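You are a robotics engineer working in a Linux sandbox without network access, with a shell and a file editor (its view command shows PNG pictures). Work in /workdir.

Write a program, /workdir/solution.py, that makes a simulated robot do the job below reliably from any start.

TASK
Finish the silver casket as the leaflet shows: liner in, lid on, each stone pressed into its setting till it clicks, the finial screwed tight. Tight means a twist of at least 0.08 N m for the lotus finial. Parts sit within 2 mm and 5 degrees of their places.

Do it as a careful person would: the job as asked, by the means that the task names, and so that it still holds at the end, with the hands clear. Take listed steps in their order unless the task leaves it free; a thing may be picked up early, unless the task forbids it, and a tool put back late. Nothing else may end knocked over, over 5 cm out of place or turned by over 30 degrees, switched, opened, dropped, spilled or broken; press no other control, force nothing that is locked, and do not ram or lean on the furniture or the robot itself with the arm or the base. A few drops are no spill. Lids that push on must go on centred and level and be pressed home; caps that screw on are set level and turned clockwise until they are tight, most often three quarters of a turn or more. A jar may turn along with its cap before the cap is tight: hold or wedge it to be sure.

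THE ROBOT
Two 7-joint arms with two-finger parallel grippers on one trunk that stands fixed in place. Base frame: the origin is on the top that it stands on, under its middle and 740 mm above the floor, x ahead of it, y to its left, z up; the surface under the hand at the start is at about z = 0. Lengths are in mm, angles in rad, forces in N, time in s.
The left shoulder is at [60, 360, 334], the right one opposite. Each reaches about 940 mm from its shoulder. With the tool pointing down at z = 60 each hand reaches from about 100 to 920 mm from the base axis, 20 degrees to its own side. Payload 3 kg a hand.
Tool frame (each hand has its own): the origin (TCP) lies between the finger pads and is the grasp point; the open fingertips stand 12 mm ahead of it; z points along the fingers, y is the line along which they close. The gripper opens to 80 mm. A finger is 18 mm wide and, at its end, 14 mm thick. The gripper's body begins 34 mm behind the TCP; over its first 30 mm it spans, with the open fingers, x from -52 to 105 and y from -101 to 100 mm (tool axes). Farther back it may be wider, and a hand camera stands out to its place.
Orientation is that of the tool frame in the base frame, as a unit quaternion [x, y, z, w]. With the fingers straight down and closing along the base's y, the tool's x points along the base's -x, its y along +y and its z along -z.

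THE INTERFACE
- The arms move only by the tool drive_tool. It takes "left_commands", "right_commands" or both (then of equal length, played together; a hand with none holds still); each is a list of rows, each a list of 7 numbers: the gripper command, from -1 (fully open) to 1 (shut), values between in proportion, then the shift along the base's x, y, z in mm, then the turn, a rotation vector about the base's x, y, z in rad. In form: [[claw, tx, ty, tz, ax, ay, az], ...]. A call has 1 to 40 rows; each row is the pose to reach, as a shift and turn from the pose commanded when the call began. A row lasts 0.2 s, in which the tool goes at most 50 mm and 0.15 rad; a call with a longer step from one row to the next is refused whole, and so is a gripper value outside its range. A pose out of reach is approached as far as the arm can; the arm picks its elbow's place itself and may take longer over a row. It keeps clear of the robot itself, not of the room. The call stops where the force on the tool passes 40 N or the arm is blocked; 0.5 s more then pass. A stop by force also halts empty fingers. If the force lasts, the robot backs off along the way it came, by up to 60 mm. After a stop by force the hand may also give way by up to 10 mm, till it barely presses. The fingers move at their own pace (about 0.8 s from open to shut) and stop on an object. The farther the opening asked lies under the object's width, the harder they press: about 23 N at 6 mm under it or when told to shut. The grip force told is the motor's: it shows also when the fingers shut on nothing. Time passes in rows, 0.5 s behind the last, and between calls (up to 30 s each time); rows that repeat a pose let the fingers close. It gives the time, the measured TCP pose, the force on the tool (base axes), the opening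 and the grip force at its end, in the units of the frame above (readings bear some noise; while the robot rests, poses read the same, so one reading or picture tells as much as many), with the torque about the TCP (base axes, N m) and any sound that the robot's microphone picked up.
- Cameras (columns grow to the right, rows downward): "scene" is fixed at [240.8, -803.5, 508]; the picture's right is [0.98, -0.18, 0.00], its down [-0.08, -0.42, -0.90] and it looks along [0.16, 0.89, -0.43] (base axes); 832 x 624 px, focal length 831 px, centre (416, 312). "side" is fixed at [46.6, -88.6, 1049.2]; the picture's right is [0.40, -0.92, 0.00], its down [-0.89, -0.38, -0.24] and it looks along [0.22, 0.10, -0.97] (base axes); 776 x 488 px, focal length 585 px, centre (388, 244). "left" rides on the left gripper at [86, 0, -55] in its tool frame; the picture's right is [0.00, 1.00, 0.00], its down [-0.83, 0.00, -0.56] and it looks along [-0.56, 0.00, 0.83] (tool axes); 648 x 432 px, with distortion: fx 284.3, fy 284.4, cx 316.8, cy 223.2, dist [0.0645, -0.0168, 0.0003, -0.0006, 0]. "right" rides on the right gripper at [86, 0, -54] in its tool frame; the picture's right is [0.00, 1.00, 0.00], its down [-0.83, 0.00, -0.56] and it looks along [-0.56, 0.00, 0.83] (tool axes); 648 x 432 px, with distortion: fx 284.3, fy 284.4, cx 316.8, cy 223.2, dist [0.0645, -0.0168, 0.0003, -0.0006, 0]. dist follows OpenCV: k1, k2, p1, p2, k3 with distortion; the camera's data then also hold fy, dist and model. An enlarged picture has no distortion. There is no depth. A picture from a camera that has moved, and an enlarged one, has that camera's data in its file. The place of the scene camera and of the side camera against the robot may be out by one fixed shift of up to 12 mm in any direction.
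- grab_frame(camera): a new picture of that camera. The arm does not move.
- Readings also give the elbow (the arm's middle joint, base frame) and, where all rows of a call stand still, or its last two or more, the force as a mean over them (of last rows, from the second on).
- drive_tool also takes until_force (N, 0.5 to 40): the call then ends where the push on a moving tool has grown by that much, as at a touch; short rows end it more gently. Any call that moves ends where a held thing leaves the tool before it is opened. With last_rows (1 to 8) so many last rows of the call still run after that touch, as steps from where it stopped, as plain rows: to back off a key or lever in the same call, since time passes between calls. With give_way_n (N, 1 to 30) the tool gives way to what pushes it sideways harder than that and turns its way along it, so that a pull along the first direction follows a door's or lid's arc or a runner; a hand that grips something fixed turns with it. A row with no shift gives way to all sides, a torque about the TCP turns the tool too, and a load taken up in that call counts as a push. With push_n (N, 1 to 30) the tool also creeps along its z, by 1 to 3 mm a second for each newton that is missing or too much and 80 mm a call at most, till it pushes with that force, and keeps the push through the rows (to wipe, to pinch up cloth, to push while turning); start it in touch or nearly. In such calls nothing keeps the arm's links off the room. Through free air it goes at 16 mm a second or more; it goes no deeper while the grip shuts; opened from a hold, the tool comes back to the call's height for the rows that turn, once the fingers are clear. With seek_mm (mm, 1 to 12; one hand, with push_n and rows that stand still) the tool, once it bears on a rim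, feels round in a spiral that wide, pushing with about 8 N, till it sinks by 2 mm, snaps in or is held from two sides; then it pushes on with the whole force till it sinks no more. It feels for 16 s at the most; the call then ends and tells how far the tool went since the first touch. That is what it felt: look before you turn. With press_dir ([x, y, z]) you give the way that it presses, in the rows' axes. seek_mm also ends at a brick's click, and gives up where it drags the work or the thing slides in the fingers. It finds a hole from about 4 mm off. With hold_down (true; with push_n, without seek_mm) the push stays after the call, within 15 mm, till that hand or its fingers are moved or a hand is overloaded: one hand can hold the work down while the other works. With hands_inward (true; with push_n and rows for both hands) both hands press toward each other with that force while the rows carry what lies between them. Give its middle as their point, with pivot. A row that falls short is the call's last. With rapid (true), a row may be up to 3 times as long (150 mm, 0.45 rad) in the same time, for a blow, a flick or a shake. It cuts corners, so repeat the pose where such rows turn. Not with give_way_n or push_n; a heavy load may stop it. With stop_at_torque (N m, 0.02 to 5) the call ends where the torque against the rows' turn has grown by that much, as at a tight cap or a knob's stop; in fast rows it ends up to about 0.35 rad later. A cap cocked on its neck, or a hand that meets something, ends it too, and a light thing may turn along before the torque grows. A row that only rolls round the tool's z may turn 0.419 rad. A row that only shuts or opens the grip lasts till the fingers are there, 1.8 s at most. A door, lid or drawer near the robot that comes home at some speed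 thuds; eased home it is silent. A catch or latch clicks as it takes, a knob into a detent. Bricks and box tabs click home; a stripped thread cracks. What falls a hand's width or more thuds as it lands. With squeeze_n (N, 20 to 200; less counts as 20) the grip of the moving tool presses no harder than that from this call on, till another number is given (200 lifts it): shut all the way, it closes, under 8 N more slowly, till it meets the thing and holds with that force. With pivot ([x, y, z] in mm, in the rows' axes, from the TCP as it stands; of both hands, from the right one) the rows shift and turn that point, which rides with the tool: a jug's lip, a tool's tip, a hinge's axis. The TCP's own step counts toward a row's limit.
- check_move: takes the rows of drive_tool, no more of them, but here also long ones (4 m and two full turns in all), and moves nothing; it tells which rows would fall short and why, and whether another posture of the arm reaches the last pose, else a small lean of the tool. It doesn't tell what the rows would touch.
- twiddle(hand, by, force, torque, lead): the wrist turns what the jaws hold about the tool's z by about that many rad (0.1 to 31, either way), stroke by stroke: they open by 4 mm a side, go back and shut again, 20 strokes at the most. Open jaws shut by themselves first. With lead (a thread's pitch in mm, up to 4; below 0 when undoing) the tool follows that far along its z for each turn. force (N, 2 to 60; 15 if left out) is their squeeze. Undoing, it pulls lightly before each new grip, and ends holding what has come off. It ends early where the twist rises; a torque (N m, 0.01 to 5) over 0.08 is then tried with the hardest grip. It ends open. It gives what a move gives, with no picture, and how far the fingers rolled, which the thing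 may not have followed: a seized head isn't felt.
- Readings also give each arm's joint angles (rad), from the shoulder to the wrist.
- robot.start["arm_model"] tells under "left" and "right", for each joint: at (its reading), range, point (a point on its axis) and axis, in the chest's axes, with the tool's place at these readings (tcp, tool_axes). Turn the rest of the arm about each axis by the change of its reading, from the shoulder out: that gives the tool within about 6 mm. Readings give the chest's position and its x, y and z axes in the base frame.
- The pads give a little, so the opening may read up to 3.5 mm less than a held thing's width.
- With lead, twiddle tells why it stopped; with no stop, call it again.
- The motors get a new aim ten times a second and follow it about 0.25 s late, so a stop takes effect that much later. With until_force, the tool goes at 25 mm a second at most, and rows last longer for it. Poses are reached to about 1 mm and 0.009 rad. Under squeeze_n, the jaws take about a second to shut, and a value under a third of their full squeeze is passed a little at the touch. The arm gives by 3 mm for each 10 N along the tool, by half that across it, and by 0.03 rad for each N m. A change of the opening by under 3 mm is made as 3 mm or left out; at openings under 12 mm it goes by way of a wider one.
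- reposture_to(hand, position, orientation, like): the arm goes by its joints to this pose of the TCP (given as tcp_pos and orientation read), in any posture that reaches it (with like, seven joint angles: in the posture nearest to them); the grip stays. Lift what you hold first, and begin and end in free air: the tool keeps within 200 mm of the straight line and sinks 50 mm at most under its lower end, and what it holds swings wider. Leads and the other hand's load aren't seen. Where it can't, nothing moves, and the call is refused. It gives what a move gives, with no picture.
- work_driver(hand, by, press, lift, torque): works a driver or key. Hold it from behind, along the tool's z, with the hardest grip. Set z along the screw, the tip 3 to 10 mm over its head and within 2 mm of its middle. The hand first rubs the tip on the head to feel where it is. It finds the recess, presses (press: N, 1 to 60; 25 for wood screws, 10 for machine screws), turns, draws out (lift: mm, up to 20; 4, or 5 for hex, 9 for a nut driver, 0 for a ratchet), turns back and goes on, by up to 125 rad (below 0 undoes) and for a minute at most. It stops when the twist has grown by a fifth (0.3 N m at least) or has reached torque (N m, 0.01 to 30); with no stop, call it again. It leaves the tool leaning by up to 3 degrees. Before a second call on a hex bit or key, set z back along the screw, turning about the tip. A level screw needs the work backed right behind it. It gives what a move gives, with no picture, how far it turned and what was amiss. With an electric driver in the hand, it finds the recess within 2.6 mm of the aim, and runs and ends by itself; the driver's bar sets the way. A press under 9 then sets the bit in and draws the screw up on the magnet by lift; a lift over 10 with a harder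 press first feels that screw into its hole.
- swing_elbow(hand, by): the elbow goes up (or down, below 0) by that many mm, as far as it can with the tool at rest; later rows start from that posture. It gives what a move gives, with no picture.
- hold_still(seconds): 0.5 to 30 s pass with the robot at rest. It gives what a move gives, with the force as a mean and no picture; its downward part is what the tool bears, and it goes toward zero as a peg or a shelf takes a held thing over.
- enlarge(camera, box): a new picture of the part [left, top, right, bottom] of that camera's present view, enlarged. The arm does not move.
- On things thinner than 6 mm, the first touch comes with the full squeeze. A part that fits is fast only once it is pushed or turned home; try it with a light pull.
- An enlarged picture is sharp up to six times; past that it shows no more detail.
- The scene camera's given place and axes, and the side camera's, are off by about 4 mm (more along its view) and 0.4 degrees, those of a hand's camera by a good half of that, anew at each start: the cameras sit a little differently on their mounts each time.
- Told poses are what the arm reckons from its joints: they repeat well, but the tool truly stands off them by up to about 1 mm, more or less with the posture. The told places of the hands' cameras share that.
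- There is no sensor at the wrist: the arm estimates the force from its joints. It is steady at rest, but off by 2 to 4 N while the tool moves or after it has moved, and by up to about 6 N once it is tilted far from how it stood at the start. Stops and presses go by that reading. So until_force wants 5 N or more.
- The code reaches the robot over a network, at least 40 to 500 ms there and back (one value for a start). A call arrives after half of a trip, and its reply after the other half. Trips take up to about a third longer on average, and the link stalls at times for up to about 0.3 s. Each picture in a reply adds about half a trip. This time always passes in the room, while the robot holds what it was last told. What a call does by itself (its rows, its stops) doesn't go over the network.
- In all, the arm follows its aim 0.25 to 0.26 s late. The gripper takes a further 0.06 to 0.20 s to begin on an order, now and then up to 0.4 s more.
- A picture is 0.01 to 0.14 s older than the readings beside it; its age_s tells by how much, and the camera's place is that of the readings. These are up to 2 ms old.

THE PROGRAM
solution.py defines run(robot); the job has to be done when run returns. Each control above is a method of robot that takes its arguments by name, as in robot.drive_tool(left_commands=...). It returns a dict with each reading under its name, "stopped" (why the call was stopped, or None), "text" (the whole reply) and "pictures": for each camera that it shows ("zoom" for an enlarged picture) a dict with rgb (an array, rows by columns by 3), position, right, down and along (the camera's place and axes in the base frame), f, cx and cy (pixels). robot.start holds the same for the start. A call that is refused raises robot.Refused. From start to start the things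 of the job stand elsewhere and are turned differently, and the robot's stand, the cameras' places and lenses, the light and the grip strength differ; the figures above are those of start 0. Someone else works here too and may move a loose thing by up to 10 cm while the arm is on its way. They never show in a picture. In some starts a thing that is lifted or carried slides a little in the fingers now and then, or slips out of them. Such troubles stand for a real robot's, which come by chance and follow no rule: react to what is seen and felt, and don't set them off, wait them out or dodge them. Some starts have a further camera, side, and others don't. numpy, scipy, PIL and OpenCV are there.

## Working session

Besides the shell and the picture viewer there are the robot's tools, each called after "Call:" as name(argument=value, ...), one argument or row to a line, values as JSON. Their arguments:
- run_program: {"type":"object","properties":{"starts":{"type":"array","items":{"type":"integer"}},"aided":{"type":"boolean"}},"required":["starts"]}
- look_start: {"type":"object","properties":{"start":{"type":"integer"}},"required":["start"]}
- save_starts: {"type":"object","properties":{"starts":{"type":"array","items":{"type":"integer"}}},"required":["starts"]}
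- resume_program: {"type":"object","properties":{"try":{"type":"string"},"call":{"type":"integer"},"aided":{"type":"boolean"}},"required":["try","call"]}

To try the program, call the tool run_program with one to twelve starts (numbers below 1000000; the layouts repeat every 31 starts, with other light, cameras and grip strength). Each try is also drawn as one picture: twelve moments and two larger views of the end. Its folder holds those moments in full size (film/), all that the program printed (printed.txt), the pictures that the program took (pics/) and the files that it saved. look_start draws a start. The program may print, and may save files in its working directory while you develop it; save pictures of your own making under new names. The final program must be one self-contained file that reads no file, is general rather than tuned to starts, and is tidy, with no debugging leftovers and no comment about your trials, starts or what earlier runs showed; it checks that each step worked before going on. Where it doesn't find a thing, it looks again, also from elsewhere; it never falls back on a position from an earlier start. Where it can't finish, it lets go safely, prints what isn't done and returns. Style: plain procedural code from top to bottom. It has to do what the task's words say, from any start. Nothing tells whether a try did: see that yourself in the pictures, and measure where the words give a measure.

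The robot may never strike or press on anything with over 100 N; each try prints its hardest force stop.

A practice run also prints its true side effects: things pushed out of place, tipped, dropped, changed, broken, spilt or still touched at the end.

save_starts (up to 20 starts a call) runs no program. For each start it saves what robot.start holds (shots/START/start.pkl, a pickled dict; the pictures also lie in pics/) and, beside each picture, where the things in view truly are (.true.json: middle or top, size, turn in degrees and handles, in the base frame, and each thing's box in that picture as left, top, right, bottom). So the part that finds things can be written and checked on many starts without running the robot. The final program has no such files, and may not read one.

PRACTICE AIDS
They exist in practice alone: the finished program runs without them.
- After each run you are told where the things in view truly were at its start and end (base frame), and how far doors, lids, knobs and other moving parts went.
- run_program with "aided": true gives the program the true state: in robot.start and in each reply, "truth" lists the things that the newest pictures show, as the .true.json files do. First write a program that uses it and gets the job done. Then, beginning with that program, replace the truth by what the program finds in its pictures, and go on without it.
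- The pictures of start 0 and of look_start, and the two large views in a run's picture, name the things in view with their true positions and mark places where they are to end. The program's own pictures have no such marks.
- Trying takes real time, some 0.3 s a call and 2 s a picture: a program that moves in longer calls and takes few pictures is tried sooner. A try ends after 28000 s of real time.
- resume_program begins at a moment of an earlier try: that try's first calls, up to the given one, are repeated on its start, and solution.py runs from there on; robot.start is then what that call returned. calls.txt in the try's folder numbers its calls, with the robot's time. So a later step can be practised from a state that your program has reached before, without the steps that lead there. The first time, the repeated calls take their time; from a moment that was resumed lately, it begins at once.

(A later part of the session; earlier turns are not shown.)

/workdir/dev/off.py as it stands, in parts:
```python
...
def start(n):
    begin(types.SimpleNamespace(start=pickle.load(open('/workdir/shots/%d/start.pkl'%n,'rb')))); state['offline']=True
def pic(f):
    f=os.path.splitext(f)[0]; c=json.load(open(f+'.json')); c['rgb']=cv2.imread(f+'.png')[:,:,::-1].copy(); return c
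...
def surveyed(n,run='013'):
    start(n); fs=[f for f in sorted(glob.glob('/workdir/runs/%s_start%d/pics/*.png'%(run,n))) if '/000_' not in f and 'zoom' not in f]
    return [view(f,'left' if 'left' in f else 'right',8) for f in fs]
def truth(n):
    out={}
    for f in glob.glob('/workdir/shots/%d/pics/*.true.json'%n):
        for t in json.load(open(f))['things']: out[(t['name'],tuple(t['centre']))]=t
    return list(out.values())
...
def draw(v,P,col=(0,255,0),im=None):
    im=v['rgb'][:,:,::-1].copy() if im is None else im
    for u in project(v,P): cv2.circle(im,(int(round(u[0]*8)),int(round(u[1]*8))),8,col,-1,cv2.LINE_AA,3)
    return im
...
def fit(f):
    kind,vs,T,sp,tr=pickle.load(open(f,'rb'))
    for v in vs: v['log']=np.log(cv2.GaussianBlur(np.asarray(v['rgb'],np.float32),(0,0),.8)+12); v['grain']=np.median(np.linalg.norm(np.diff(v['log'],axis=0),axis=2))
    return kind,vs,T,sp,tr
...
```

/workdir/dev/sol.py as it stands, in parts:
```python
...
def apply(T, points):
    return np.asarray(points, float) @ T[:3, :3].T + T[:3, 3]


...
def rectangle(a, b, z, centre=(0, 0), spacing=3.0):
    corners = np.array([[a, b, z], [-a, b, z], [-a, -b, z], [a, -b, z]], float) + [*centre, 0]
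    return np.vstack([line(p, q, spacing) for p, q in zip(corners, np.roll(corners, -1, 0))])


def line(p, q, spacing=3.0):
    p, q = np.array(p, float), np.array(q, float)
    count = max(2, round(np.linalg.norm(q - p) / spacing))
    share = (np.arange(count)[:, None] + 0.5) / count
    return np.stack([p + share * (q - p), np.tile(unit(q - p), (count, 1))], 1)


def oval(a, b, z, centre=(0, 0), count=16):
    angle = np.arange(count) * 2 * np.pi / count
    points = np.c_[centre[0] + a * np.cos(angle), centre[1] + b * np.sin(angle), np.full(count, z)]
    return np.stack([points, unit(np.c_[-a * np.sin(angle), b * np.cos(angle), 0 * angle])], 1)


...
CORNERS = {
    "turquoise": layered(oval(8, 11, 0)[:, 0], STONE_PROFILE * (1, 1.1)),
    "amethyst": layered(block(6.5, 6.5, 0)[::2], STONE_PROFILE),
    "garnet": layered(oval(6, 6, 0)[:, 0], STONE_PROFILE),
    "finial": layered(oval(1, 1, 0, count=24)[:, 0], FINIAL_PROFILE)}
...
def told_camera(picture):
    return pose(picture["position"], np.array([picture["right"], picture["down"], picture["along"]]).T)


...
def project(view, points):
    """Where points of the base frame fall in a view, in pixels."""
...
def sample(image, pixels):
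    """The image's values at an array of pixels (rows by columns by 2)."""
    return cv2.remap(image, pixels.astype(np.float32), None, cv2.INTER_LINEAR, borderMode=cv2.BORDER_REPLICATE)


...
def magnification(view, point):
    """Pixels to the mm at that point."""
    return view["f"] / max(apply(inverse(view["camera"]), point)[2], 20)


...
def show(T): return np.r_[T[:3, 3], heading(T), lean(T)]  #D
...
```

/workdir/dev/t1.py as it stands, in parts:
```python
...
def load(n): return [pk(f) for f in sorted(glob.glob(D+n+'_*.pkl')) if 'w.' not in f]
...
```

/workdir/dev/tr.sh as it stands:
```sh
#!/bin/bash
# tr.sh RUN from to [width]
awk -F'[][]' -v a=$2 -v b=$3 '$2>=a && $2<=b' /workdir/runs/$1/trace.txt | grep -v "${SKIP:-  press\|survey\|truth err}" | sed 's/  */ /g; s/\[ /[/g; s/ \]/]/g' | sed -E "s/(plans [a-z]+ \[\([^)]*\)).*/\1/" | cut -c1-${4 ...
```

```bash
cd /workdir; cat dev/off.py; cat dev/ed.py; cat dev/resume.sh; cat dev/build.sh; cat dev/mont.py; ls dev
```

```text
import sol,pickle,time,types,json,glob,os,re,numpy as np,cv2
from sol import *
from vis import sheet
def start(n):
    begin(types.SimpleNamespace(start=pickle.load(open('/workdir/shots/%d/start.pkl'%n,'rb')))); state['offline']=True
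def pic(f):
    f=os.path.splitext(f)[0]; c=json.load(open(f+'.json')); c['rgb']=cv2.imread(f+'.png')[:,:,::-1].copy(); return c
def view(f,hand,w):
    state['now']=dict(state['now'],**{hand+'_width':w}); return make_view(hand,pic(f))
def surveyed(n,run='013'):
    start(n); fs=[f for f in sorted(glob.glob('/workdir/runs/%s_start%d/pics/*.png'%(run,n))) if '/000_' not in f and 'zoom' not in f]
    return [view(f,'left' if 'left' in f else 'right',8) for f in fs]
def truth(n):
    out={}
    for f in glob.glob('/workdir/shots/%d/pics/*.true.json'%n):
        for t in json.load(open(f))['things']: out[(t['name'],tuple(t['centre']))]=t
    return list(out.values())
SET=[0,1,3,6,10,11,12,14,19,25,28,30]
K4=np.load('/workdir/dev/k004.npy'); K4T=pose(K4[:3],turn(*K4[3:6])[:3,:3])
def pk(f,hand='right',w=None):
    c=pickle.load(open(f,'rb')); state['now']=dict(state['now'],**{hand+'_width':c['reading'][hand+'_width'] if w is None else w}); return make_view(hand,c)
def draw(v,P,col=(0,255,0),im=None):
    im=v['rgb'][:,:,::-1].copy() if im is None else im
    for u in project(v,P): cv2.circle(im,(int(round(u[0]*8)),int(round(u[1]*8))),8,col,-1,cv2.LINE_AA,3)
    return im
def scene(n):
    f='/tmp/scene%d.pkl'%n; start(n)
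    if not os.path.exists(f):
        vs=surveyed(n); found=read_bench(vs,[]); T=truth(n)
        for p in found:
            if sum(o['kind']==p['kind'] for o in state['parts'])<len(SETTINGS.get(p['kind'],'1')): state['parts'].append(p)
        for p in state['parts']:
            t=min(T,key=lambda t:np.hypot(*(t['centre']-middle(p))[:2]))
            if p['kind'] in STONES and p['kind'] in t['name']: p['pose']=shift(*t['centre'])@turn(z=t['yaw'])@turn(y=t['tilt'])@shift(z=-5)
        pickle.dump((state['parts'],state['ground']),open(f,'wb'))
    state['parts'],state['ground']=pickle.load(open(f,'rb'))
    by=lambda k:[p for p in state['parts'] if p['kind']==k]; casket=by('casket')[0]; lid=by('lid')[0]
    return [dict(kind='liner',host=casket,at=(0,0,16),proud=0,p=by('liner')[0]),dict(kind='lid',host=casket,at=(0,0,46),proud=0,p=lid)]+[dict(kind=k,host=lid,at=(*a,10),proud=1.5,p=p) for k in STONES for a,p in zip(SETTINGS[k],by(k))]+[dict(kind='finial',host=lid,at=(0,0,24),proud=4,p=by('finial')[0])]
def fit(f):
    kind,vs,T,sp,tr=pickle.load(open(f,'rb'))
    for v in vs: v['log']=np.log(cv2.GaussianBlur(np.asarray(v['rgb'],np.float32),(0,0),.8)+12); v['grain']=np.median(np.linalg.norm(np.diff(v['log'],axis=0),axis=2))
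    return kind,vs,T,sp,tr
def kept(run,step,k=0):
    n=int(run.split('start')[1]); start(n); now=state['now']
    state.update(pickle.load(open(sorted(glob.glob('/workdir/runs/%s/state_%02d_*.pkl'%(run,step)))[k],'rb'))); state['offline']=True; state['now']=dict(now); map_obstacles()
def ideal(n):
    """scene from the truth"""
    start(n); T=truth(n); by=lambda k:[t for t in T if t['name'].endswith(k)]
    def P(kind,t,h): return dict(kind=kind,score=1,pose=shift(*t['centre'])@turn(z=t['yaw'])@turn(y=t['tilt'])@shift(z=-h))
    board=[P('board',t,4) for t in by('board')]
    c=by('silver casket'); casket=P('casket',c[0],32) if c else dict(kind='casket',score=1,pose=shift(*CASK[n],0)@turn(z=-90))
    casket['set']=True
    parts=[casket]+board+[P('liner',t,14) for t in by('liner')]+[P('lid',t,16) for t in by('lid') if 'casket' in t['name']]+[P(k,t,5) for k in STONES for t in by(k)]+[P('finial',t,17) for t in by('finial')]
    g=1.45*(MAP_X-505)
    for t in by('leaflet'):
        o=(MAP_X-t['centre'][0]+1j*(MAP_Y-t['centre'][1]))*np.exp(-1j*np.radians(t['yaw']+90))
        g=np.maximum(g,1.45*(o.real+96+4)-5*np.maximum(np.abs(o.imag)-225,0))
    g=g.clip(0,272)+900*(MAP_X>690)
    g=np.max([g,np.clip(1.4*(np.abs(MAP_Y-casket['pose'][1,3])-450),0,210),robot_heights()],0)
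    for t in by('link rest'): g=np.maximum(g,43*footprint(apply(shift(*t['centre'])@turn(z=t['yaw']),block(t['size'][0]/2,t['size'][1]/2,1))))
    state['ground']=g.astype(np.float32); state['parts']=parts
    by=lambda k:[p for p in parts if p['kind']==k]; lid=(by('lid')+[dict(kind='lid',pose=casket['pose']@shift(z=46))])[0]
    return [dict(kind='liner',host=casket,at=(0,0,16),proud=0,p=p) for p in by('liner')]+[dict(kind='lid',host=casket,at=(0,0,46),proud=0,p=p) for p in by('lid')]+[dict(kind=k,host=lid,at=(*a,10),proud=1.5,p=p) for k in STONES for a,p in zip(SETTINGS[k],by(k))]+[dict(kind='finial',host=lid,at=(0,0,24),proud=4,p=p) for p in by('finial')]
CASK={0: (263, 10), 1: (263, 60), 2: (263, 60), 3: (213, 110), 4: (263, 60), 5: (213, 10), 6: (263, 110), 7: (263, 110), 8: (263, 60), 9: (263, 60), 10: (213, 60), 12: (263, 260), 13: (213, 10), 14: (263, 60), 15: (263, 10), 16: (263, 60), 17: (263, 60), 18: (213, 110), 19: (263, 110), 20: (263, 10), 21: (263, 60), 22: (263, 160), 23: (263, 60), 24: (263, 60), 26: (263, 60), 27: (263, 60), 28: (263, 460), 29: (263, 60), 30: (213, 10),11:(263,60),25:(263,160)}
def sub(f,a,b):
    s=open('/workdir/dev/src/'+f).read(); assert s.count(a)==1,(f,a,s.count(a)); open('/workdir/dev/src/'+f,'w').write(s.replace(a,b))
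def redef(f,name,new):
    """replace top-level def name by new text"""
    import re
    s=open('/workdir/dev/src/'+f).read()
    m=re.search(r'^def %s\(.*?(?=^\S|\Z)'%name,s[:],re.S|re.M) if False else None
    i=s.index('\ndef %s('%name)+1 if ('\ndef %s('%name) in s else None
    assert i is not None,(f,name)
    m=re.search(r'\n\n\n(?=\S)|\n*\Z',s[i:]); j=i+m.start()
    new=new.strip('\n')
    out=s[:i]+new+s[j:] if new else s[:i]+s[j:].lstrip('\n')
    open('/workdir/dev/src/'+f,'w').write(out)
#!/bin/bash
# resume.sh RUN STEP [extra] -> builds solution.py that resumes at the kept state of that step; prints call number
f=$(ls /workdir/runs/$1/state_$(printf %02d $2)_*.pkl | sort -t_ -k4 -n | ${PICK:-head -1}); t=$(basename $f .pkl | cut -d_ -f3)
cat > /tmp/res.py <<F

def run(robot):
    import pickle
    state.clear(); state.update(pickle.load(open("$f", "rb")), robot=robot, now=robot.start)
    if "left_tcp_pos" not in robot.start: call("hold_still", seconds=0.5)
    map_obstacles()
    try:
        resumed()
    except Stuck as reason:
        print("Not done:", reason)
    withdraw()
def resumed(): assemble()
F
[ -n "$3" ] && cat $3 >> /tmp/res.py
/workdir/dev/build.sh dev /tmp/res.py
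echo "time $t"; grep -n "" /workdir/runs/$1/calls.txt | python3 -c "
import sys,re
t=$t; L=[l for l in sys.stdin]
for l in L:
    m=re.search(r'(\d+\.\d+) s',l)
    if m and abs(float(m.group(1))-t)<.6: print(l[:110].rstrip())"
#!/bin/bash
# build.sh [final]  -> /workdir/solution.py (and dev/sol.py for offline use)
cd /workdir/dev
cat src/*.py > sol.py
if [ "$1" = final ]; then grep -v '#D$' sol.py > ../solution.py; else cp sol.py ../solution.py; fi
[ -n "$2" ] && cat "$2" >> ../solution.py
python3 -c "import ast;ast.parse(open('/workdir/solution.py').read())"
import sys,cv2,numpy as np
# mont.py out cols width files...
out,cols,w=sys.argv[1],int(sys.argv[2]),int(sys.argv[3]); ims=[]
for f in sys.argv[4:]:
    im=cv2.imread(f); 
    if im is None: continue
    h=int(w*0.68); s=min(w/im.shape[1],h/im.shape[0]); im=cv2.resize(im,None,fx=s,fy=s,interpolation=cv2.INTER_AREA)
    t=np.zeros((h,w,3),np.uint8); t[:im.shape[0],:im.shape[1]]=im[:h,:w]
    cv2.putText(t,f.split('/')[-1][:-4],(4,16),0,.5,(0,255,255),1); ims.append(t)
while len(ims)%cols: ims.append(ims[0]*0)
cv2.imwrite(out,np.vstack([np.hstack(ims[i:i+cols]) for i in range(0,len(ims),cols)]))
a1.py
base.py
build.sh
c1.py
c2.py
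c3.py
c4.py
c5.py
c6.py
e1.py
e2.py
e3.py
e4.py
e5.py
e6.py
e7.py
e8.py
e9.py
ed.py
k004.npy
lid004.npy
mont.py
off.py
p1.py
p2.py
resume.sh
sol.py
src
t.py
t1.py
t2.py
t_all.py
t_all2.py
t_box.py
t_cal.py
t_false.py
t_fin.py
t_fin2.py
t_held.py
t_ov.py
t_plan.py
t_res.py
t_shape.py
t_st.py
t_survey.py
t_why.py
tr.sh
vis.py
x1.py
```

```bash
cd /workdir/dev; cat > /tmp/a.py <<'E'
from off import *
start(21)
kind,vs,T,sp,tr=fit('/workdir/runs/028_start21/fit_1451_061_loc_finial.pkl')
print(show(T),[ (t['name'],t['centre'],t['tilt']) for t in tr if 'finial' in t['name']])
ims=[cv2.resize(draw(v,apply(T,CORNERS['finial'])),(640,480)) for v in vs]
cv2.imwrite('/workdir/v/a.png',np.hstack(ims))
for n in (17,22,8):
    print(n,[(t['name'],t['centre']) for t in truth(n) if any(k in t['name'] for k in ('garnet','leaflet','lid','liner','ameth','board'))])
E
python3 /tmp/a.py 2>&1 || (cp /tmp/a.py ./_a.py; python3 _a.py); export PYTHONPATH=/workdir/dev; dev_tr=1; cd /workdir; dev/tr.sh 028_start8 820 1000 200 | head -30
```

```text
Traceback (most recent call last):
  File "/tmp/a.py", line 1, in <module>
    from off import *
ModuleNotFoundError: No module named 'off'
[331.3  -97.31  10.39 120.1    9.93] [('lotus finial', [331.0, -97.0, 25.0], 0)]
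17 [('velvet liner', [391.0, 204.0, 14.0]), ('casket lid', [198.0, 275.0, 16.0]), ('square amethyst', [404.0, -69.0, 5.0]), ('square amethyst', [140.0, -78.0, 5.0]), ('round garnet', [266.0, -141.0, 13.0]), ('round garnet', [411.0, 21.0, 5.0]), ('round garnet', [488.0, -138.0, 5.0]), ('round garnet', [245.0, -245.0, 5.0]), ('leaflet', [607.0, 113.0, 133.0]), ('leaflet', [564.0, -510.0, 133.0])]
22 [('velvet liner', [227.0, 329.0, 14.0]), ('casket lid', [143.0, 490.0, 16.0]), ('square amethyst', [382.0, -158.0, 5.0]), ('square amethyst', [150.0, -62.0, 5.0]), ('round garnet', [367.0, 125.0, 5.0]), ('round garnet', [431.0, 167.0, 5.0]), ('round garnet', [399.0, -44.0, 5.0]), ('round garnet', [476.0, -69.0, 5.0]), ('leaflet', [559.0, 202.0, 133.0]), ('sorting board', [283.0, -25.0, 4.0])]
8 [('velvet liner', [347.0, 276.0, 14.0]), ('casket lid', [186.0, 365.0, 16.0]), ('square amethyst', [357.0, 47.0, 5.0]), ('square amethyst', [296.0, -162.0, 13.0]), ('round garnet', [321.0, -254.0, 5.0]), ('round garnet', [89.0, -95.0, 5.0]), ('round garnet', [164.0, -202.0, 5.0]), ('round garnet', [142.0, -153.0, 5.0]), ('leaflet', [564.0, -510.0, 133.0]), ('leaflet', [587.0, 6.0, 133.0]), ('sorting board', [357.0, -136.0, 4.0])]
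[820] !! drive_tool snap 
[820] pressed True [0.01 0.11 0.36] [-1.2 -1.4 11.4]
[821] plan amethyst [358. 48. 5.] ('r', 4.7, False, 180, -10, -10, 23)
[834] stone amethyst [353.55 47.96 -0.04 41.39 0.07] floor 0 [(0, 0.23), (3, 0.23), (88, 0.33), (180, 0.2)]
[834] plan amethyst [353.54 47.96 4.96] ('r', 7.6, False, 311, 47, 47, 23)
[848] stone amethyst [355.84 46.53 0.55 41.29 0.02] floor 0 [(0, 0.22), (14, 0.21), (125, 0.32), (138, 0.28)]
[848] plan amethyst [355.84 46.53 5.55] ('r', 6.6, False, 311, 47, 47, 23)
[861] gripped amethyst width 12.2 off [0.04 0.11 0.02]
[877] put down [280.53 292.06 0.54 89.97 0.23] tilt 47
[877] plan amethyst [280.51 292.08 5.54] ('r', 1.7, True, 180, 0, 0, 23)
[886] cannot reach right [230.6 291.8 59.9] row 1 (row 1: the arm would meet the other arm; short by 5.0 mm and 0.0 rad; no clear posture reaches the last pose from 
[891] stone amethyst [277.25 293.02 3.65 0.46 52.2] floor 0 [(0, 0.19), (52, 0.12), (100, 0.17), (178, 0.15)]
[891] plan amethyst [281.2 293.02 6.71] ('r', 6.6, False, 180, -10, 30, 23)
[903] gripped amethyst width 12.0 off [-0.04 -0.53 -0.01]
[907] !! drive_tool thud stopped in row 4 (right hand): the held thing left the tool; the commanded pose is now the measured 
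[907] slipped
[950] plan amethyst [298. -162. 13.] ('l', 1.0, True, 270, 0, 0, 23)
[969] stone amethyst [297.34 -161.52 8.52 -28.67 0.06] floor 8 [(0, 0.37), (38, 0.34), (140, 0.33), (140, 0.33)]
[969] plan amethyst [297.34 -161.51 13.52] ('l', 2.0, True, 241, 0, 0, 23)
[977] stone amethyst [297.64 -161.26 8.57 61.42 0.06] floor 8 [(0, 0.33), (65, 0.35), (121, 0.34), (146, 0.3)]
[977] plan amethyst [297.64 -161.26 13.57] ('l', 1.0, True, 241, 0, 0, 23)
[993] gripped amethyst width 12.0 off [-0.14 0.36 -0.46]
[998] !! drive_tool thud stopped in row 3 (left hand): the held thing left the tool; the commanded pose is now the measured o
[998] slipped
```

View /workdir/v/a.png

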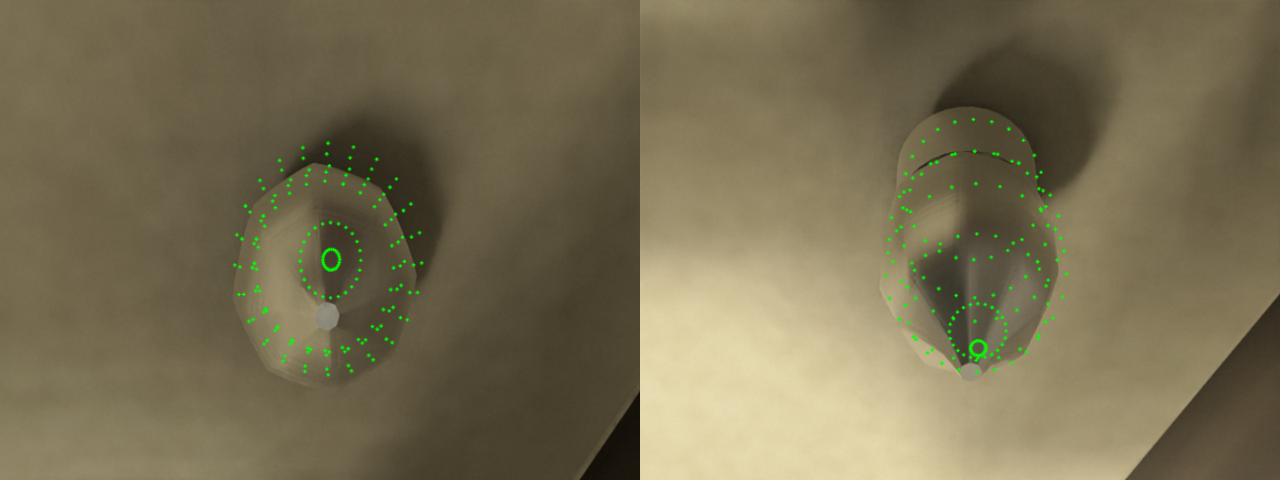

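```bash
cd /workdir; SKIP="  press\|survey" dev/tr.sh 028_start22 100 900 200 | head -64
```

```text
[101] cannot reach right [296.24 343.63 112.1] row 1 (row 1: the arm is stretched; short by 28.0 mm and 0.0 rad; no clear posture reaches the last pose from here; it do
[101] cannot reach right [276.66 339.56 112.1] row 1 (row 1: the arm is stretched; short by 8.0 mm and 0.0 rad; no clear posture reaches the last pose from here; it doe
[105] shape liner [227.74 329.07 1.71 87.22 0.53] [0.85]
[105] truth err liner [0.63 0.15 1.71] yaw 0.22 tilt 0
[105] plan liner [227.63 329.15 15.71] ('r', 8.0, False, 12, 40, 40, 26)
[123] gripped liner width 6.0 off [-0.42 0.07 -0.36]
[138] put down [274.05 -24.39 9.72 150.02 0.75] tilt 40
[138] plan liner [273.88 -24.46 23.72] ('r', 0.6, True, 60, 0, 0, 26)
[148] shape liner [273.85 -24.61 8.16 150.04 0.26] [0.91]
[148] truth err liner [-0.17 -0.67 0.16] yaw 0.04 tilt 0
[148] plan liner [273.83 -24.67 22.16] ('r', 0.6, True, 60, 0, 0, 26)
[161] gripped liner width 6.0 off [-0.02 0.2 0.34]
[173] shape casket [264. 159.1 1.1 90.25 1.09] [0.95]
[173] truth err casket [1.38 -0.59 -4.91] yaw 0.25 tilt 0
[173] shape liner [264.29 159.84 106.31 -89.47 0.94] [0.59, 0.6]
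[173] in hand liner moved (tool axes) [0.21 -0.2 -0.34] [-0.51 -0.36 0.33] 0.6 True
[185] box going down False [-0.1 0.6 3.11] [-0.6 1.1 0.1]
[189] box down liner [0. 1. -0.89] [-0.1 1.5 0.7]
[192] plan lid [142. 490. 16.] ('l', 8.1, False, 30, 55, 55, 36)
[212] shape lid [141.87 490.01 -0.02 170.05 0.03] [0.91]
[212] truth err lid [-1.13 0. -0.02] yaw 0.05 tilt 0
[212] plan lid [141.87 490. 15.98] ('l', 7.4, False, 30, 55, 55, 36)
[223] gripped lid width 15.1 off [0.14 -0.15 -0.11]
[233] posture differs [-0.34 0.03 0.38 2.65 0.02 1.42 0.02] [0.03 0.03 0. 2.65 0.03 1.42 0.01]
[242] put down [273.95 347.6 0.27 140.02 0.25] tilt 55
[242] plan lid [273.9 347.55 16.27] ('l', 6.4, False, 360, 47, 47, 36)
[251] shape lid [274.34 347.96 -0.72 139.85 0.09] [0.78]
[251] truth err lid [-0.66 -0.01 -0.72] yaw -0.15 tilt 0
[251] plan lid [274.34 347.99 15.28] ('l', 6.5, False, 360, 47, 47, 36)
[263] gripped lid width 15.1 off [0.05 0.01 -0.11]
[278] put down [110.56 -161.99 -0.02 139.85 0.18] tilt 47
[278] plan lid [110.61 -161.96 15.98] ('l', 7.5, False, 210, 0, 0, 36)
[289] shape lid [110.37 -163.11 0.28 139.93 0.25] [0.98]
[289] truth err lid [-0.65 -1.04 0.28] yaw -0.07 tilt 0
[289] plan lid [110.35 -163.04 16.28] ('l', 7.6, False, 210, 0, 0, 36)
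[301] gripped lid width 15.0 off [0.25 -0.17 0.02]
[311] put down [109.55 -162.97 0.48 150.04 0.45] tilt 0
[311] plan lid [109.45 -162.89 16.48] ('l', 7.6, False, 300, 0, 0, 36)
[321] swivel left drive_tool [84.6 -119.5 122.] [0.9 0.23 0.59 2.46 -0.26 0.5 0.66]
[323] shape lid [110.75 -162.42 0.12 150.2 0.19] [0.93]
[323] truth err lid [-0.29 -0.44 0.12] yaw 0.2 tilt 0
[323] plan lid [110.71 -162.44 16.12] ('l', 7.5, False, 300, 0, 0, 36)
[336] gripped lid width 15.1 off [0. -0.15 -0.02]
[347] put down [110.1 -163.44 0.12 130.69 0.62] tilt 0
[347] plan lid [110.09 -163.27 16.12] ('l', 7.6, False, 270, 0, 0, 36)
[351] swivel left reposture_to [120.1 -104.6 150.6] [1.38 0.09 0.06 2.5 -0.01 0.55 -0.13]
[357] shape lid [109.86 -162.36 0.28 130.15 0.15] [0.94]
[357] truth err lid [-0.18 -1.37 0.28] yaw 0.15 tilt 0
[357] plan lid [109.82 -162.37 16.28] ('l', 7.6, False, 270, 0, 0, 36)
[371] gripped lid width 15.1 off [-0.11 0.37 -0.18]
[382] put down [110.2 -161.73 0.58 80.66 0.45] tilt 0
[382] plan lid [110.08 -161.72 16.58] ('l', 7.5, False, 210, 0, 0, 36)
[392] shape lid [109.71 -162.17 0.8 80.67 0.14] [0.89]
[392] truth err lid [-0.32 -1.16 0.8] yaw -0.33 tilt 0
[392] plan lid [109.68 -162.16 16.8] ('l', 7.5, False, 210, 0, 0, 36)
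[404] gripped lid width 15.0 off [0.23 -0.14 -0.]
[415] put down [110.36 -162.6 0.6 90.63 0.39] tilt 0
[415] plan lid [110.25 -162.59 16.6] ('l', 7.6, False, 210, 0, 0, 36)
[424] shape lid [110.08 -163.12 0.46 90.43 0.02] [0.91]
[424] truth err lid [-0.91 -1.12 0.46] yaw 0.43 tilt 0
[424] plan lid [110.09 -163.12 16.46] ('l', 8.6, False, 225, 0, 0, 36)
[431] shape lid [110.32 -163.23 0.67 90.61 0.34] [0.93]
[431] truth err lid [-0.77 -1.22 0.67] yaw 0.61 tilt 0
[431] plan lid [110.23 -163.22 16.67] ('l', 7.6, False, 225, 0, 0, 36)
```

```bash
cd /workdir; SKIP="  press" dev/tr.sh 028_start16 100 135 200; SKIP="  press" dev/tr.sh 028_start18 180 230 200; awk '{for(i=1;i<=NF;i++) if($i ~ /^90[2-8]\.[0-9]+$/ ) {print substr($0,1,260); break}}' runs/028_start8/calls.txt | head; sed -n 100,102p runs/028_start8/calls.txt | cut -c1-300
```

```text
[102] no clear swing right [378. 194. 150.] 360
[117] shape liner [377.61 194.93 0.88 102.14 0.27] [0.78]
[117] truth err liner [-2.33 -0.06 0.88] yaw 0.14 tilt 0
[117] plan liner [377.67 194.94 14.88] ('r', 0.1, True, 12, 0, 0, 26)
[131] gripped liner width 2.5 off [0.49 0.05 0.02]
[132] slipped
[181] box down liner [-0.1 -0.08 -1.03] [-0.2 -0.1 1.8]
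[184] plan lid [230. 372. 16.] ('r', 6.1, False, 345, 47, 47, 36)
[204] shape lid [230.65 372. -0.23 11.92 0.13] [0.77]
[204] truth err lid [-0.32 0.01 -0.23] yaw -0.08 tilt 0
[204] plan lid [230.68 372.01 15.77] ('r', 6.1, False, 345, 47, 47, 36)
[221] gripped lid width 15.4 off [-0.15 -0.3 -0.09]
[224] slipped
576 902.8 s drive_tool
577 904.2 s drive_tool
578 905.4 s drive_tool
579 907.4 s drive_tool
580 908.6 s drive_tool
100 169.2 s drive_tool
101 174.7 s drive_tool
102 180.1 s reposture_to
```

```bash
cd /workdir/dev; cat t_all.py; cat t_all2.py; cat t_st.py; cat > _a.py <<'E'
from off import *
import random
start(13)
random.seed(3)
fs=sorted(glob.glob('/workdir/runs/02[68]_start*/fit_*_stone_amethyst.pkl'))
up=[];dn=[]
for f in fs:
    kind,vs,T,sp,tr=pickle.load(open(f,'rb'))
    t=[t for t in tr if kind in t['name']]
    if not t or len(vs)<2: continue
    t=min(t,key=lambda t:np.linalg.norm(t['centre']-T[:3,3]))
    (dn if t['tilt']>90 else up).append((f,vs,t))
print(len(up),len(dn))
ims=[]
for f,vs,t in random.sample(up,8)+random.sample(dn,4):
    for v in vs:
        c=project(v,np.array(t['centre'])); r=magnification(v,np.array(t['centre']))*13
        M=np.array([[100/r,0,100-c[0]*100/r],[0,100/r,100-c[1]*100/r]])
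        im=cv2.warpAffine(v['rgb'][:,:,::-1].copy(),M,(200,200)); im=(255*(im/255)**.6).astype(np.uint8)
        cv2.putText(im,f.split('start')[1][:11]+' %d'%t['tilt'],(2,12),0,.4,(0,255,255)); ims.append(im)
cv2.imwrite('/workdir/v/a.png',np.vstack([np.hstack(ims[i:i+6]) for i in range(0,24,6)]))
E
python3 _a.py
```

```text
from off import *
import sol,sys; sol.dump=lambda *a: None; sol.trace=lambda *a: None
start(13); out=[]; k=int(sys.argv[1])
for f in sorted(glob.glob('/workdir/runs/0[23]*/fit_*_stone_*'))[k::2]:
    kind,vs,T,sp,tr=fit(f); p=dict(kind=kind,pose=T)
    t=min((t for t in tr or [] if kind in t['name']),key=lambda t:np.linalg.norm(t['centre']-middle(p)),default=None)
    if t is None or np.linalg.norm(t['centre']-middle(p))>15: continue
    state['last fits']=[]; R=locate_stone(p,vs)
    out.append((f[14:-4],kind,len(vs),t,R,[(lean(a),b) for a,b in state['last fits']]))
pickle.dump(out,open('/tmp/all%d.pkl'%k,'wb'))
from off import *
import collections
D=sum([pickle.load(open('/tmp/all%d.pkl'%k,'rb')) for k in (0,1)],[]); print(len(D),collections.Counter((d[1][0],d[3]['tilt']) for d in D))
for kind in STONES:
    for z in (0,1):
        m=[min(b for a,b in d[5]) for d in D if d[1]==kind and d[5] and (d[3]['centre'][2]>11)==z]; print(kind,z,len(m),np.percentile(m,[50,90,100]) if m else '')
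for f,kind,n,t,R,fits in sorted(D,key=lambda d:d[0]):
    if R is None or abs(lean(R)-t['tilt'])>8 or (t['tilt']==0 and fits[0][1]>.2): print(f[:24],kind[:4],n,'z',t['centre'][2],'tilt',t['tilt'],'->',None if R is None else round(lean(R)),' '.join('%d:%.2f'%x for x in fits))
from off import *
import sol,sys; sol.dump=lambda *a: None
start(13); tiles=[]
for f in sys.argv[1:]:
    f=glob.glob('/workdir/runs/%s*_stone_*'%f)[0]
    kind,vs,T,sp,tr=fit(f); p=dict(kind=kind,pose=T); t=min((t for t in tr if kind in t['name']),key=lambda t:np.linalg.norm(t['centre']-middle(p)),default=dict(centre=middle(p),tilt=None,yaw=heading(T),size=None))
    R=locate_stone(p,vs); print(t['centre'],t['tilt'],t['yaw'],t['size'])
    os_=[stone_outline(v,kind,middle(p)) for v in vs]
    U,m=fit_stone(kind,[o for o in os_ if o],shift(*t['centre'])@turn(z=t['yaw'])@shift(z=-5),[5,5,5,.3,.3,30])
    for v,o in zip(vs,os_):
        c=project(v,apply(U,(0,0,5))); r=int(14*magnification(v,U[:3,3])); k=300/(2*r)
        im=cv2.resize(cv2.getRectSubPix(v['rgb'][:,:,::-1].copy(),(2*r,2*r),tuple(map(float,c))),(300,300),interpolation=cv2.INTER_CUBIC); im=np.clip(im*1.5,0,255).astype(np.uint8)
        M=lambda u:tuple(int(x) for x in ((u-c)*k+149.5)*8)
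        for u in project(v,apply(U,CORNERS[kind])): cv2.circle(im,M(u),12,(0,255,0),-1,cv2.LINE_AA,3)
        if o:
            for i in range(48): cv2.circle(im,M(np.linalg.solve(COMPASS[[i,i-1]],o['reach'][[i,i-1]])),10,(0,255,255),-1,cv2.LINE_AA,3)
        tiles.append(im)
tiles+=[0*tiles[0]]*(-len(tiles)%4)
cv2.imwrite('/workdir/v/a.png',np.vstack([np.hstack(tiles[i:i+4]) for i in range(0,len(tiles),4)]))
62 23
```

View /workdir/v/a.png

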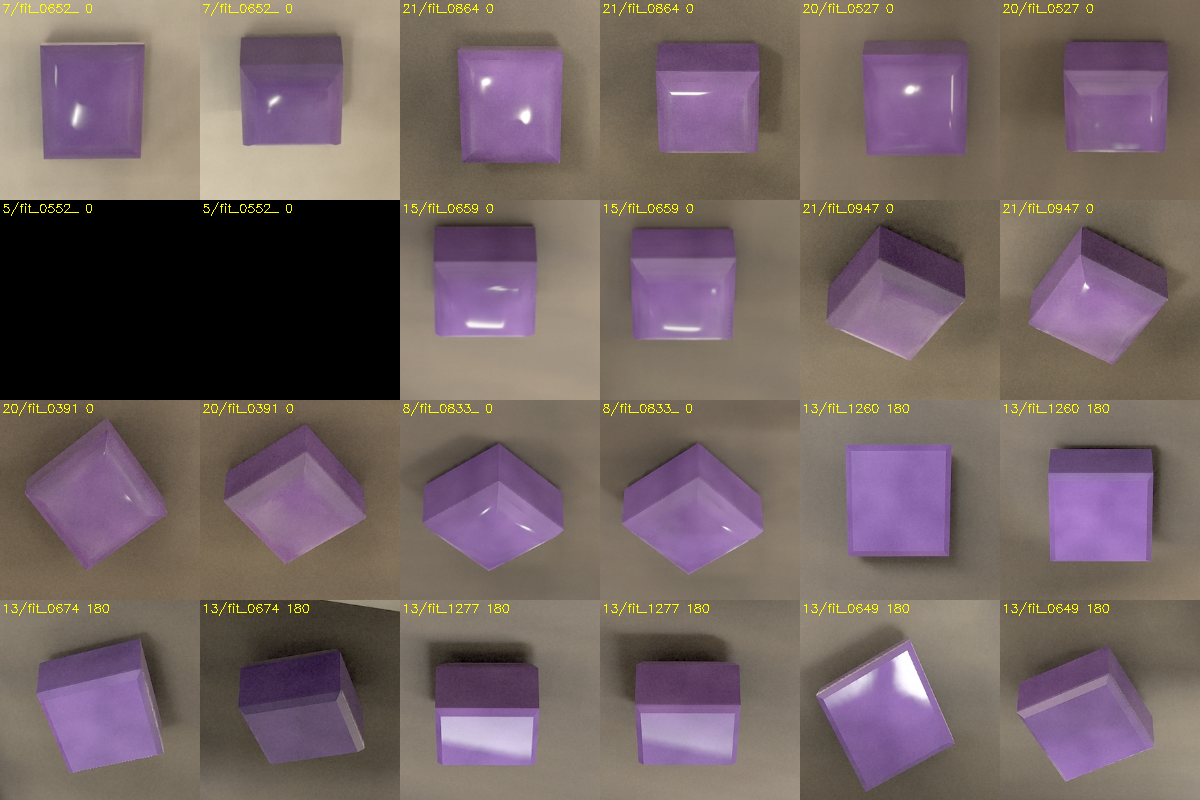

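```bash
cd /workdir; SKIP="  press\|survey\|swivel\|cannot reach" dev/tr.sh 028_start13 635 1400 170 | sed -E 's/floor [0-9]+ \[\(0, /[(/' | grep -v "truth err" | head -56; grep "truth err amethyst" runs/028_start13/trace.txt | awk '{print $1,$NF}' | tr '\n' ' '
```

```text
[636] plan amethyst [336. -206. 5.] ('l', 1.2, True, 180, 0, 0, 23)
[650] stone amethyst [332.87 -204.17 1.88 27.3 0.05] [(0.17), (6, 0.15), (127, 0.26), (178, 0.12)]
[650] plan amethyst [332.87 -204.17 6.88] ('l', 7.6, False, 192, 0, 0, 26)
[658] stone amethyst [333.29 -204.32 9.17 -152.76 177.51] [(0.19), (10, 0.13), (129, 0.2), (178, 0.1)]
[658] plan amethyst [333.08 -204.37 4.17] ('l', 20.0, False, 12, -20, 55, 26)
[675] stone amethyst [336.35 -205.44 1.58 27.47 0.07] [(0.24), (55, 0.26), (123, 0.27), (179, 0.19)]
[675] plan amethyst [336.35 -205.45 6.58] ('l', 7.6, False, 192, 0, 0, 26)
[691] stone amethyst [333.15 -204.5 9.12 -152.99 176.25] [(0.21), (11, 0.16), (127, 0.22), (176, 0.14)]
[691] plan amethyst [332.83 -204.51 4.13] ('l', 19.9, False, 12, -20, 55, 26)
[708] stone amethyst [335.87 -205.7 2.26 27.45 0.09] [(0.23), (30, 0.31), (124, 0.26), (179, 0.18)]
[708] plan amethyst [335.88 -205.71 7.26] ('l', 7.6, False, 192, 0, 0, 26)
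[724] stone amethyst [332.63 -204.42 2.06 27.2 0.08] [(0.19), (14, 0.17), (127, 0.22), (177, 0.14)]
[724] plan amethyst [332.64 -204.42 7.06] ('l', 6.6, False, 192, 0, 0, 26)
[735] gripped amethyst width 11.9 off [-0.24 0.32 0.05]
[754] put down [361.72 -123.39 1.86 -159.85 0.35] tilt 0
[754] plan amethyst [361.71 -123.36 6.86] ('l', 0.7, True, 20, 0, 0, 23)
[763] stone amethyst [361.43 -123.65 2.03 -160.21 12.78] [(0.18), (13, 0.08), (126, 0.17), (177, 0.09)]
[763] plan amethyst [360.38 -123.98 6.91] ('l', 4.4, False, 20, 0, 0, 23)
[774] gripped amethyst width 12.2 off [0.13 -0.34 -0.13]
[791] put down [360.94 106.98 2.03 160.12 12.73] tilt 0
[791] plan amethyst [359.92 107.39 6.91] ('l', 5.1, False, 340, 0, 0, 23)
[800] stone amethyst [358.83 107.13 9.39 -109.86 178.96] [(0.18), (16, 0.1), (129, 0.15), (179, 0.08)]
[800] plan amethyst [358.9 107.08 4.39] ('l', 17.5, False, 340, 0, 55, 23)
[815] gripped amethyst width 12.2 off [-0.27 -0.09 -0.19]
[831] put down [333.96 56.3 9.95 -89.8 137.29] tilt 44.0
[831] plan amethyst [330.57 56.26 6.28] ('l', 13.9, False, 0, 10, 55, 23)
[844] stone amethyst [327.46 56.1 1.75 179.93 7.16] [(0.13), (7, 0.07), (131, 0.18), (178, 0.08)]
[844] plan amethyst [326.84 56.17 6.71] ('l', 5.0, False, 360, 10, 10, 23)
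[857] gripped amethyst width 11.9 off [-0.37 0.26 -0.33]
[872] put down [360.77 107.57 1.75 159.72 6.87] tilt 10
[872] plan amethyst [360.22 107.83 6.72] ('l', 4.6, False, 340, 0, 0, 23)
[880] stone amethyst [360.8 106.77 2.08 -110.66 16.57] [(0.18), (17, 0.11), (128, 0.17), (178, 0.11)]
[880] plan amethyst [359.51 107.37 6.87] ('l', 5.6, False, 339, 0, 0, 23)
[894] gripped amethyst width 12.2 off [-0.38 0.15 0.02]
[909] put down [369.79 7.32 1.88 -129.7 16.6] tilt 0
[909] plan amethyst [368.74 8.3 6.67] ('l', 5.2, False, 320, 0, 0, 23)
[918] stone amethyst [369.18 6.48 1.73 139.87 13.13] [(0.17), (13, 0.08), (126, 0.18), (177, 0.1)]
[918] plan amethyst [368.28 7.17 6.6] ('l', 4.8, False, 320, 0, 0, 23)
[930] gripped amethyst width 12.2 off [-0.21 0.19 0.01]
[942] put down [368.27 6.69 1.74 119.82 13.77] tilt 0
[942] plan amethyst [367.59 7.67 6.6] ('l', 4.9, False, 300, 0, 0, 23)
[950] stone amethyst [368.07 5.54 1.65 119.82 13.04] [(0.18), (13, 0.09), (125, 0.19), (176, 0.12)]
[950] plan amethyst [367.64 6.59 6.52] ('l', 4.9, False, 299, 0, 0, 23)
[962] gripped amethyst width 12.2 off [-0.2 -0.1 0.3]
[978] put down [360.91 107.7 1.65 160.69 12.85] tilt 0
[978] plan amethyst [359.92 108.21 6.52] ('l', 5.0, False, 340, 0, 0, 23)
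[987] stone amethyst [359.08 107.97 9.15 70.15 178.58] [(0.18), (17, 0.09), (128, 0.15), (179, 0.08)]
[987] plan amethyst [359.19 107.92 4.15] ('l', 17.5, False, 340, 0, 55, 23)
[999] gripped amethyst width 12.2 off [0.05 0.06 -0.03]
[1015] put down [333.27 55.99 10.14 89.84 137.74] tilt 44.0
[1015] plan amethyst [329.9 55.98 6.44] ('l', 14.0, False, 360, 10, 55, 23)
[1028] stone amethyst [326.15 56.23 9.64 178.99 177.97] [(0.17), (9, 0.11), (133, 0.16), (178, 0.06)]
[1028] plan amethyst [325.98 56.19 4.64] ('l', 17.1, False, 179, -20, 55, 23)
[1045] stone amethyst [322.01 57.92 4.52 -0.05 58.36] [(0.25), (58, 0.16), (121, 0.17), (178, 0.17)]
[1045] plan amethyst [326.27 57.92 7.14] ('l', 6.9, False, 180, -10, 30, 23)
[1054] stone amethyst [322.27 57.93 4.27 -1.56 51.73] [(0.22), (52, 0.11), (127, 0.13), (180, 0.14)]
[650] 180 [658] 180 [675] 180 [691] 180 [708] 180 [724] 180 [800] 180 [844] 180 [880] 180 [918] 180 [950] 180 [987] 180 [1028] 180 [1045] 180 [1054] 180 [1144] 180 [1162] 180 [1180] 180 [1260] 180 [1277] 180 [1287] 180 [1333] 180 [1636] 180 
```

```bash
cd /workdir/dev; python3 - <<'E'
from off import *
for n in (17,27):
    for t in truth(n):
        if any(k in t['name'] for k in ('leaflet','turq','ameth','garnet')): print(n,t['name'],t['centre'],t['size'],t['yaw'],t['tilt'])
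E
ls ../runs/028_start17/pics | tail -4; ls ../runs/028_start17/film; cat t_why.py; python3 mont.py ../v/a.png 2 700 $(ls ../runs/028_start17/film/*.png | tail -2) $(ls ../runs/028_start17/pics/*.png | tail -1) ../shots/27/pics/000_scene.png
```

```text
17 oval turquoise [363.0, 37.0, 6.0] [16.0, 22.0, 11.0] 179.0 0
17 oval turquoise [134.0, 15.0, 6.0] [16.0, 22.0, 11.0] -74.0 0
17 square amethyst [404.0, -69.0, 5.0] [13.0, 13.0, 10.0] -150.0 0
17 square amethyst [140.0, -78.0, 5.0] [13.0, 13.0, 10.0] 59.0 0
17 round garnet [266.0, -141.0, 13.0] [12.0, 12.0, 10.0] -104.0 0
17 round garnet [411.0, 21.0, 5.0] [12.0, 12.0, 10.0] -168.0 0
17 round garnet [488.0, -138.0, 5.0] [12.0, 12.0, 10.0] 85.0 0
17 round garnet [245.0, -245.0, 5.0] [12.0, 12.0, 10.0] -147.0 0
17 leaflet [607.0, 113.0, 133.0] [420.0, 193.0, 265.0] -86.0 0
17 leaflet [564.0, -510.0, 133.0] [420.0, 193.0, 265.0] -90.0 0
27 oval turquoise [411.0, 147.0, 6.0] [16.0, 22.0, 11.0] -83.0 0
27 oval turquoise [163.0, 45.0, 6.0] [16.0, 22.0, 11.0] 110.0 0
27 square amethyst [149.0, 197.0, 5.0] [13.0, 13.0, 10.0] 158.0 0
27 square amethyst [390.0, -268.0, 5.0] [13.0, 13.0, 10.0] -178.0 0
27 round garnet [369.0, 13.0, 5.0] [12.0, 12.0, 10.0] 28.0 0
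27 round garnet [85.0, 5.0, 5.0] [12.0, 12.0, 10.0] 106.0 0
27 round garnet [418.0, -53.0, 5.0] [12.0, 12.0, 10.0] 51.0 0
27 round garnet [242.0, -112.0, 13.0] [12.0, 12.0, 10.0] -156.0 0
27 leaflet [593.0, -2.0, 133.0] [420.0, 193.0, 265.0] -81.0 0
27 leaflet [594.0, 730.0, 133.0] [420.0, 193.0, 265.0] -90.0 0
889_zoom.json
889_zoom.png
891_zoom.json
891_zoom.png
00_0s.png
01_35s.png
02_90s.png
03_155s.png
04_224s.png
05_312s.png
06_432s.png
07_594s.png
08_772s.png
09_955s.png
10_1118s.png
11_1288s.png
from off import *
import sys
def why(n,kind,xy):
    jobs=ideal(n)
    for j in jobs:
        if j['kind']==kind and np.hypot(*(middle(j['p'])[:2]-xy))<5: break
        j['p']['pose']=seat(j)
    map_obstacles(without=j['p']); G=list(grips(j['p'])); tl=[g['tool'] for g in G]
    b=clearance(tl,HAND_BODY,4); f=np.array([clearance([g['tool']],finger_points(g['opening']),2)[0] for g in G])
    ok=(b>2.5)&(f>.3)
    print(n,kind,show(j['p']['pose']),len(G),'body ok',(b>2.5).sum(),'fing ok',(f>.3).sum(),'both',ok.sum(),'best body',b[f>.3].max() if (f>.3).any() else None)
    for i in np.flatnonzero(ok)[:8]:
        T=tl[i]; print('    yaw',round((heading(T)+180)%360),'tilt',round(np.degrees(np.arcsin(T[2,0]))),[postures(h,[T,shift(z=HOVER[kind])@T])[1] for h in HANDS])
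    h=state['heights'][2]; im=cv2.applyColorMap((np.sqrt(h/150).clip(0,1)*255).astype(np.uint8),cv2.COLORMAP_TURBO)
    i,k=cells(middle(j['p'])); m=footprint(corners(j['p'])); im[m]=255
    return cv2.resize(im[max(i-80,0):i+80,k-80:k+80][::-1,::-1],(400,400),interpolation=0)
if __name__=='__main__':
    ims=[why(*a) for a in [(8,'lid',(186,365)),(10,'amethyst',(103,28)),(12,'finial',(174,217)),(26,'liner',(103,109)),(27,'garnet',(85,5)),(30,'turquoise',(92,14)),(30,'turquoise',(160,-287))]]
    cv2.imwrite('../v/a.png',np.vstack([np.hstack(ims[:4]),np.hstack(ims[4:]+[0*ims[0]])]))
```

View /workdir/v/a.png

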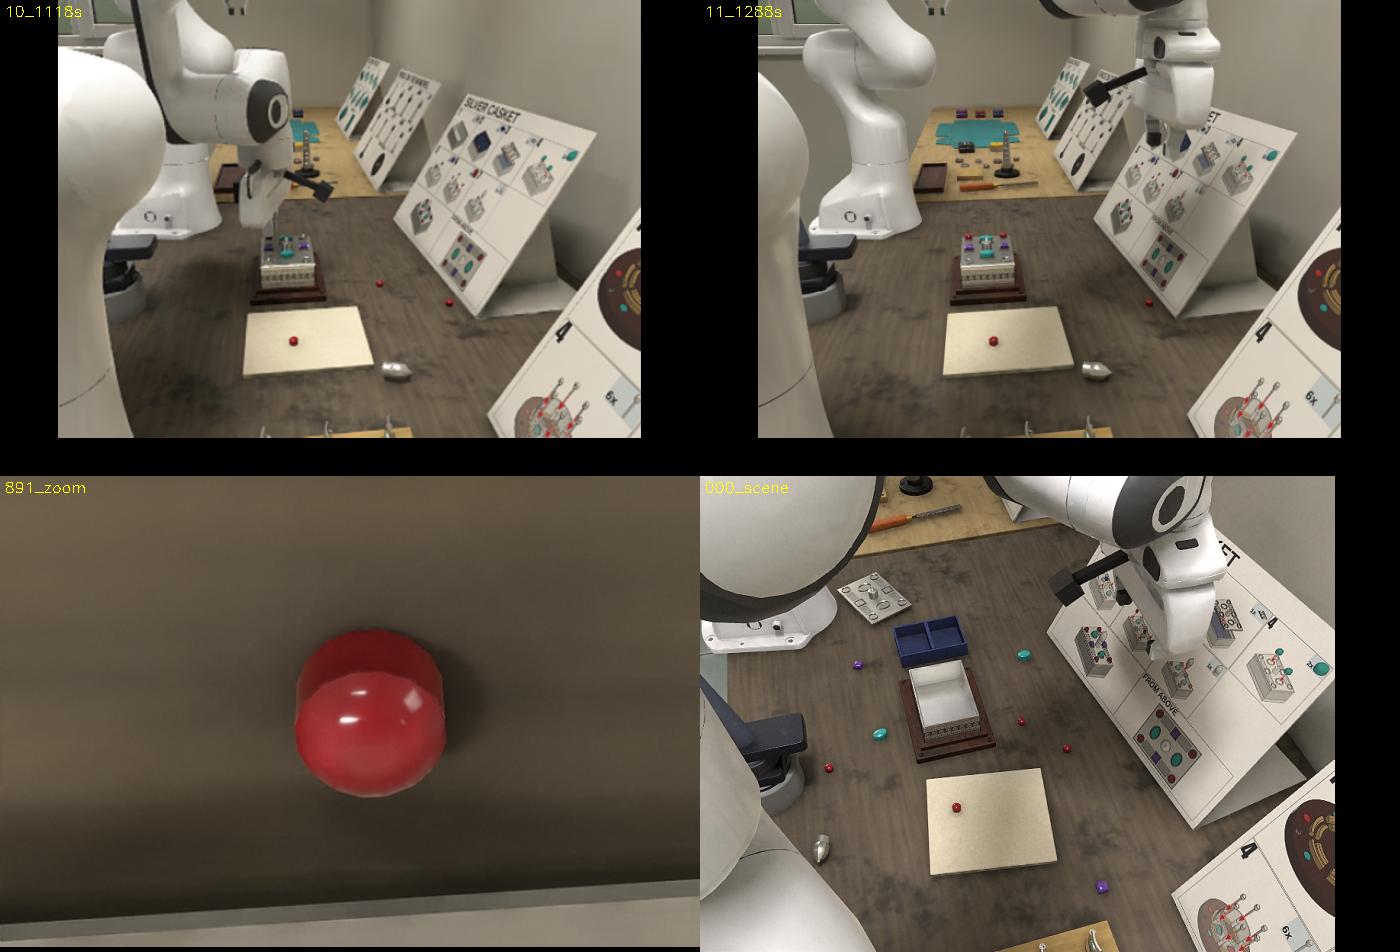

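```bash
cd /workdir/dev; cat > _a.py <<'E'
from off import *
ims=[]
vs=surveyed(30)
start(30)
c=pic('/workdir/shots/30/pics/000_scene.png'); c['camera']=told_camera(c)
c2=pic('/workdir/shots/27/pics/000_scene.png'); c2['camera']=told_camera(c2)
for v in [vs[2],vs[3],vs[1],c]:
    p=project(v,np.array([40,0,70.])); r=magnification(v,np.array([40,0,70.]))*90; k=330/r
    M=np.array([[k,0,330-p[0]*k],[0,k,330-p[1]*k]])
    im=cv2.warpAffine(v['rgb'][:,:,::-1].copy(),M,(660,660),flags=cv2.INTER_CUBIC); im=(255*(im/255)**.55).astype(np.uint8)
    for P,col in ((rectangle(35,28,116,(35,0))[:,0],(0,255,0)),(oval(52,52,45,count=60)[:,0],(0,255,255)),(line((70,28,0),(70,28,116),10)[:,0],(0,0,255)),(line((70,-28,0),(70,-28,116),10)[:,0],(0,0,255))):
        for u in project(v,P): cv2.circle(im,tuple(int(x) for x in (u-p)*k+330),2,col,-1)
    ims.append(im)
cv2.imwrite('/workdir/v/a.png',np.vstack([np.hstack(ims[:2]),np.hstack(ims[2:])]))
E
python3 _a.py
```

```text
(no output)
```

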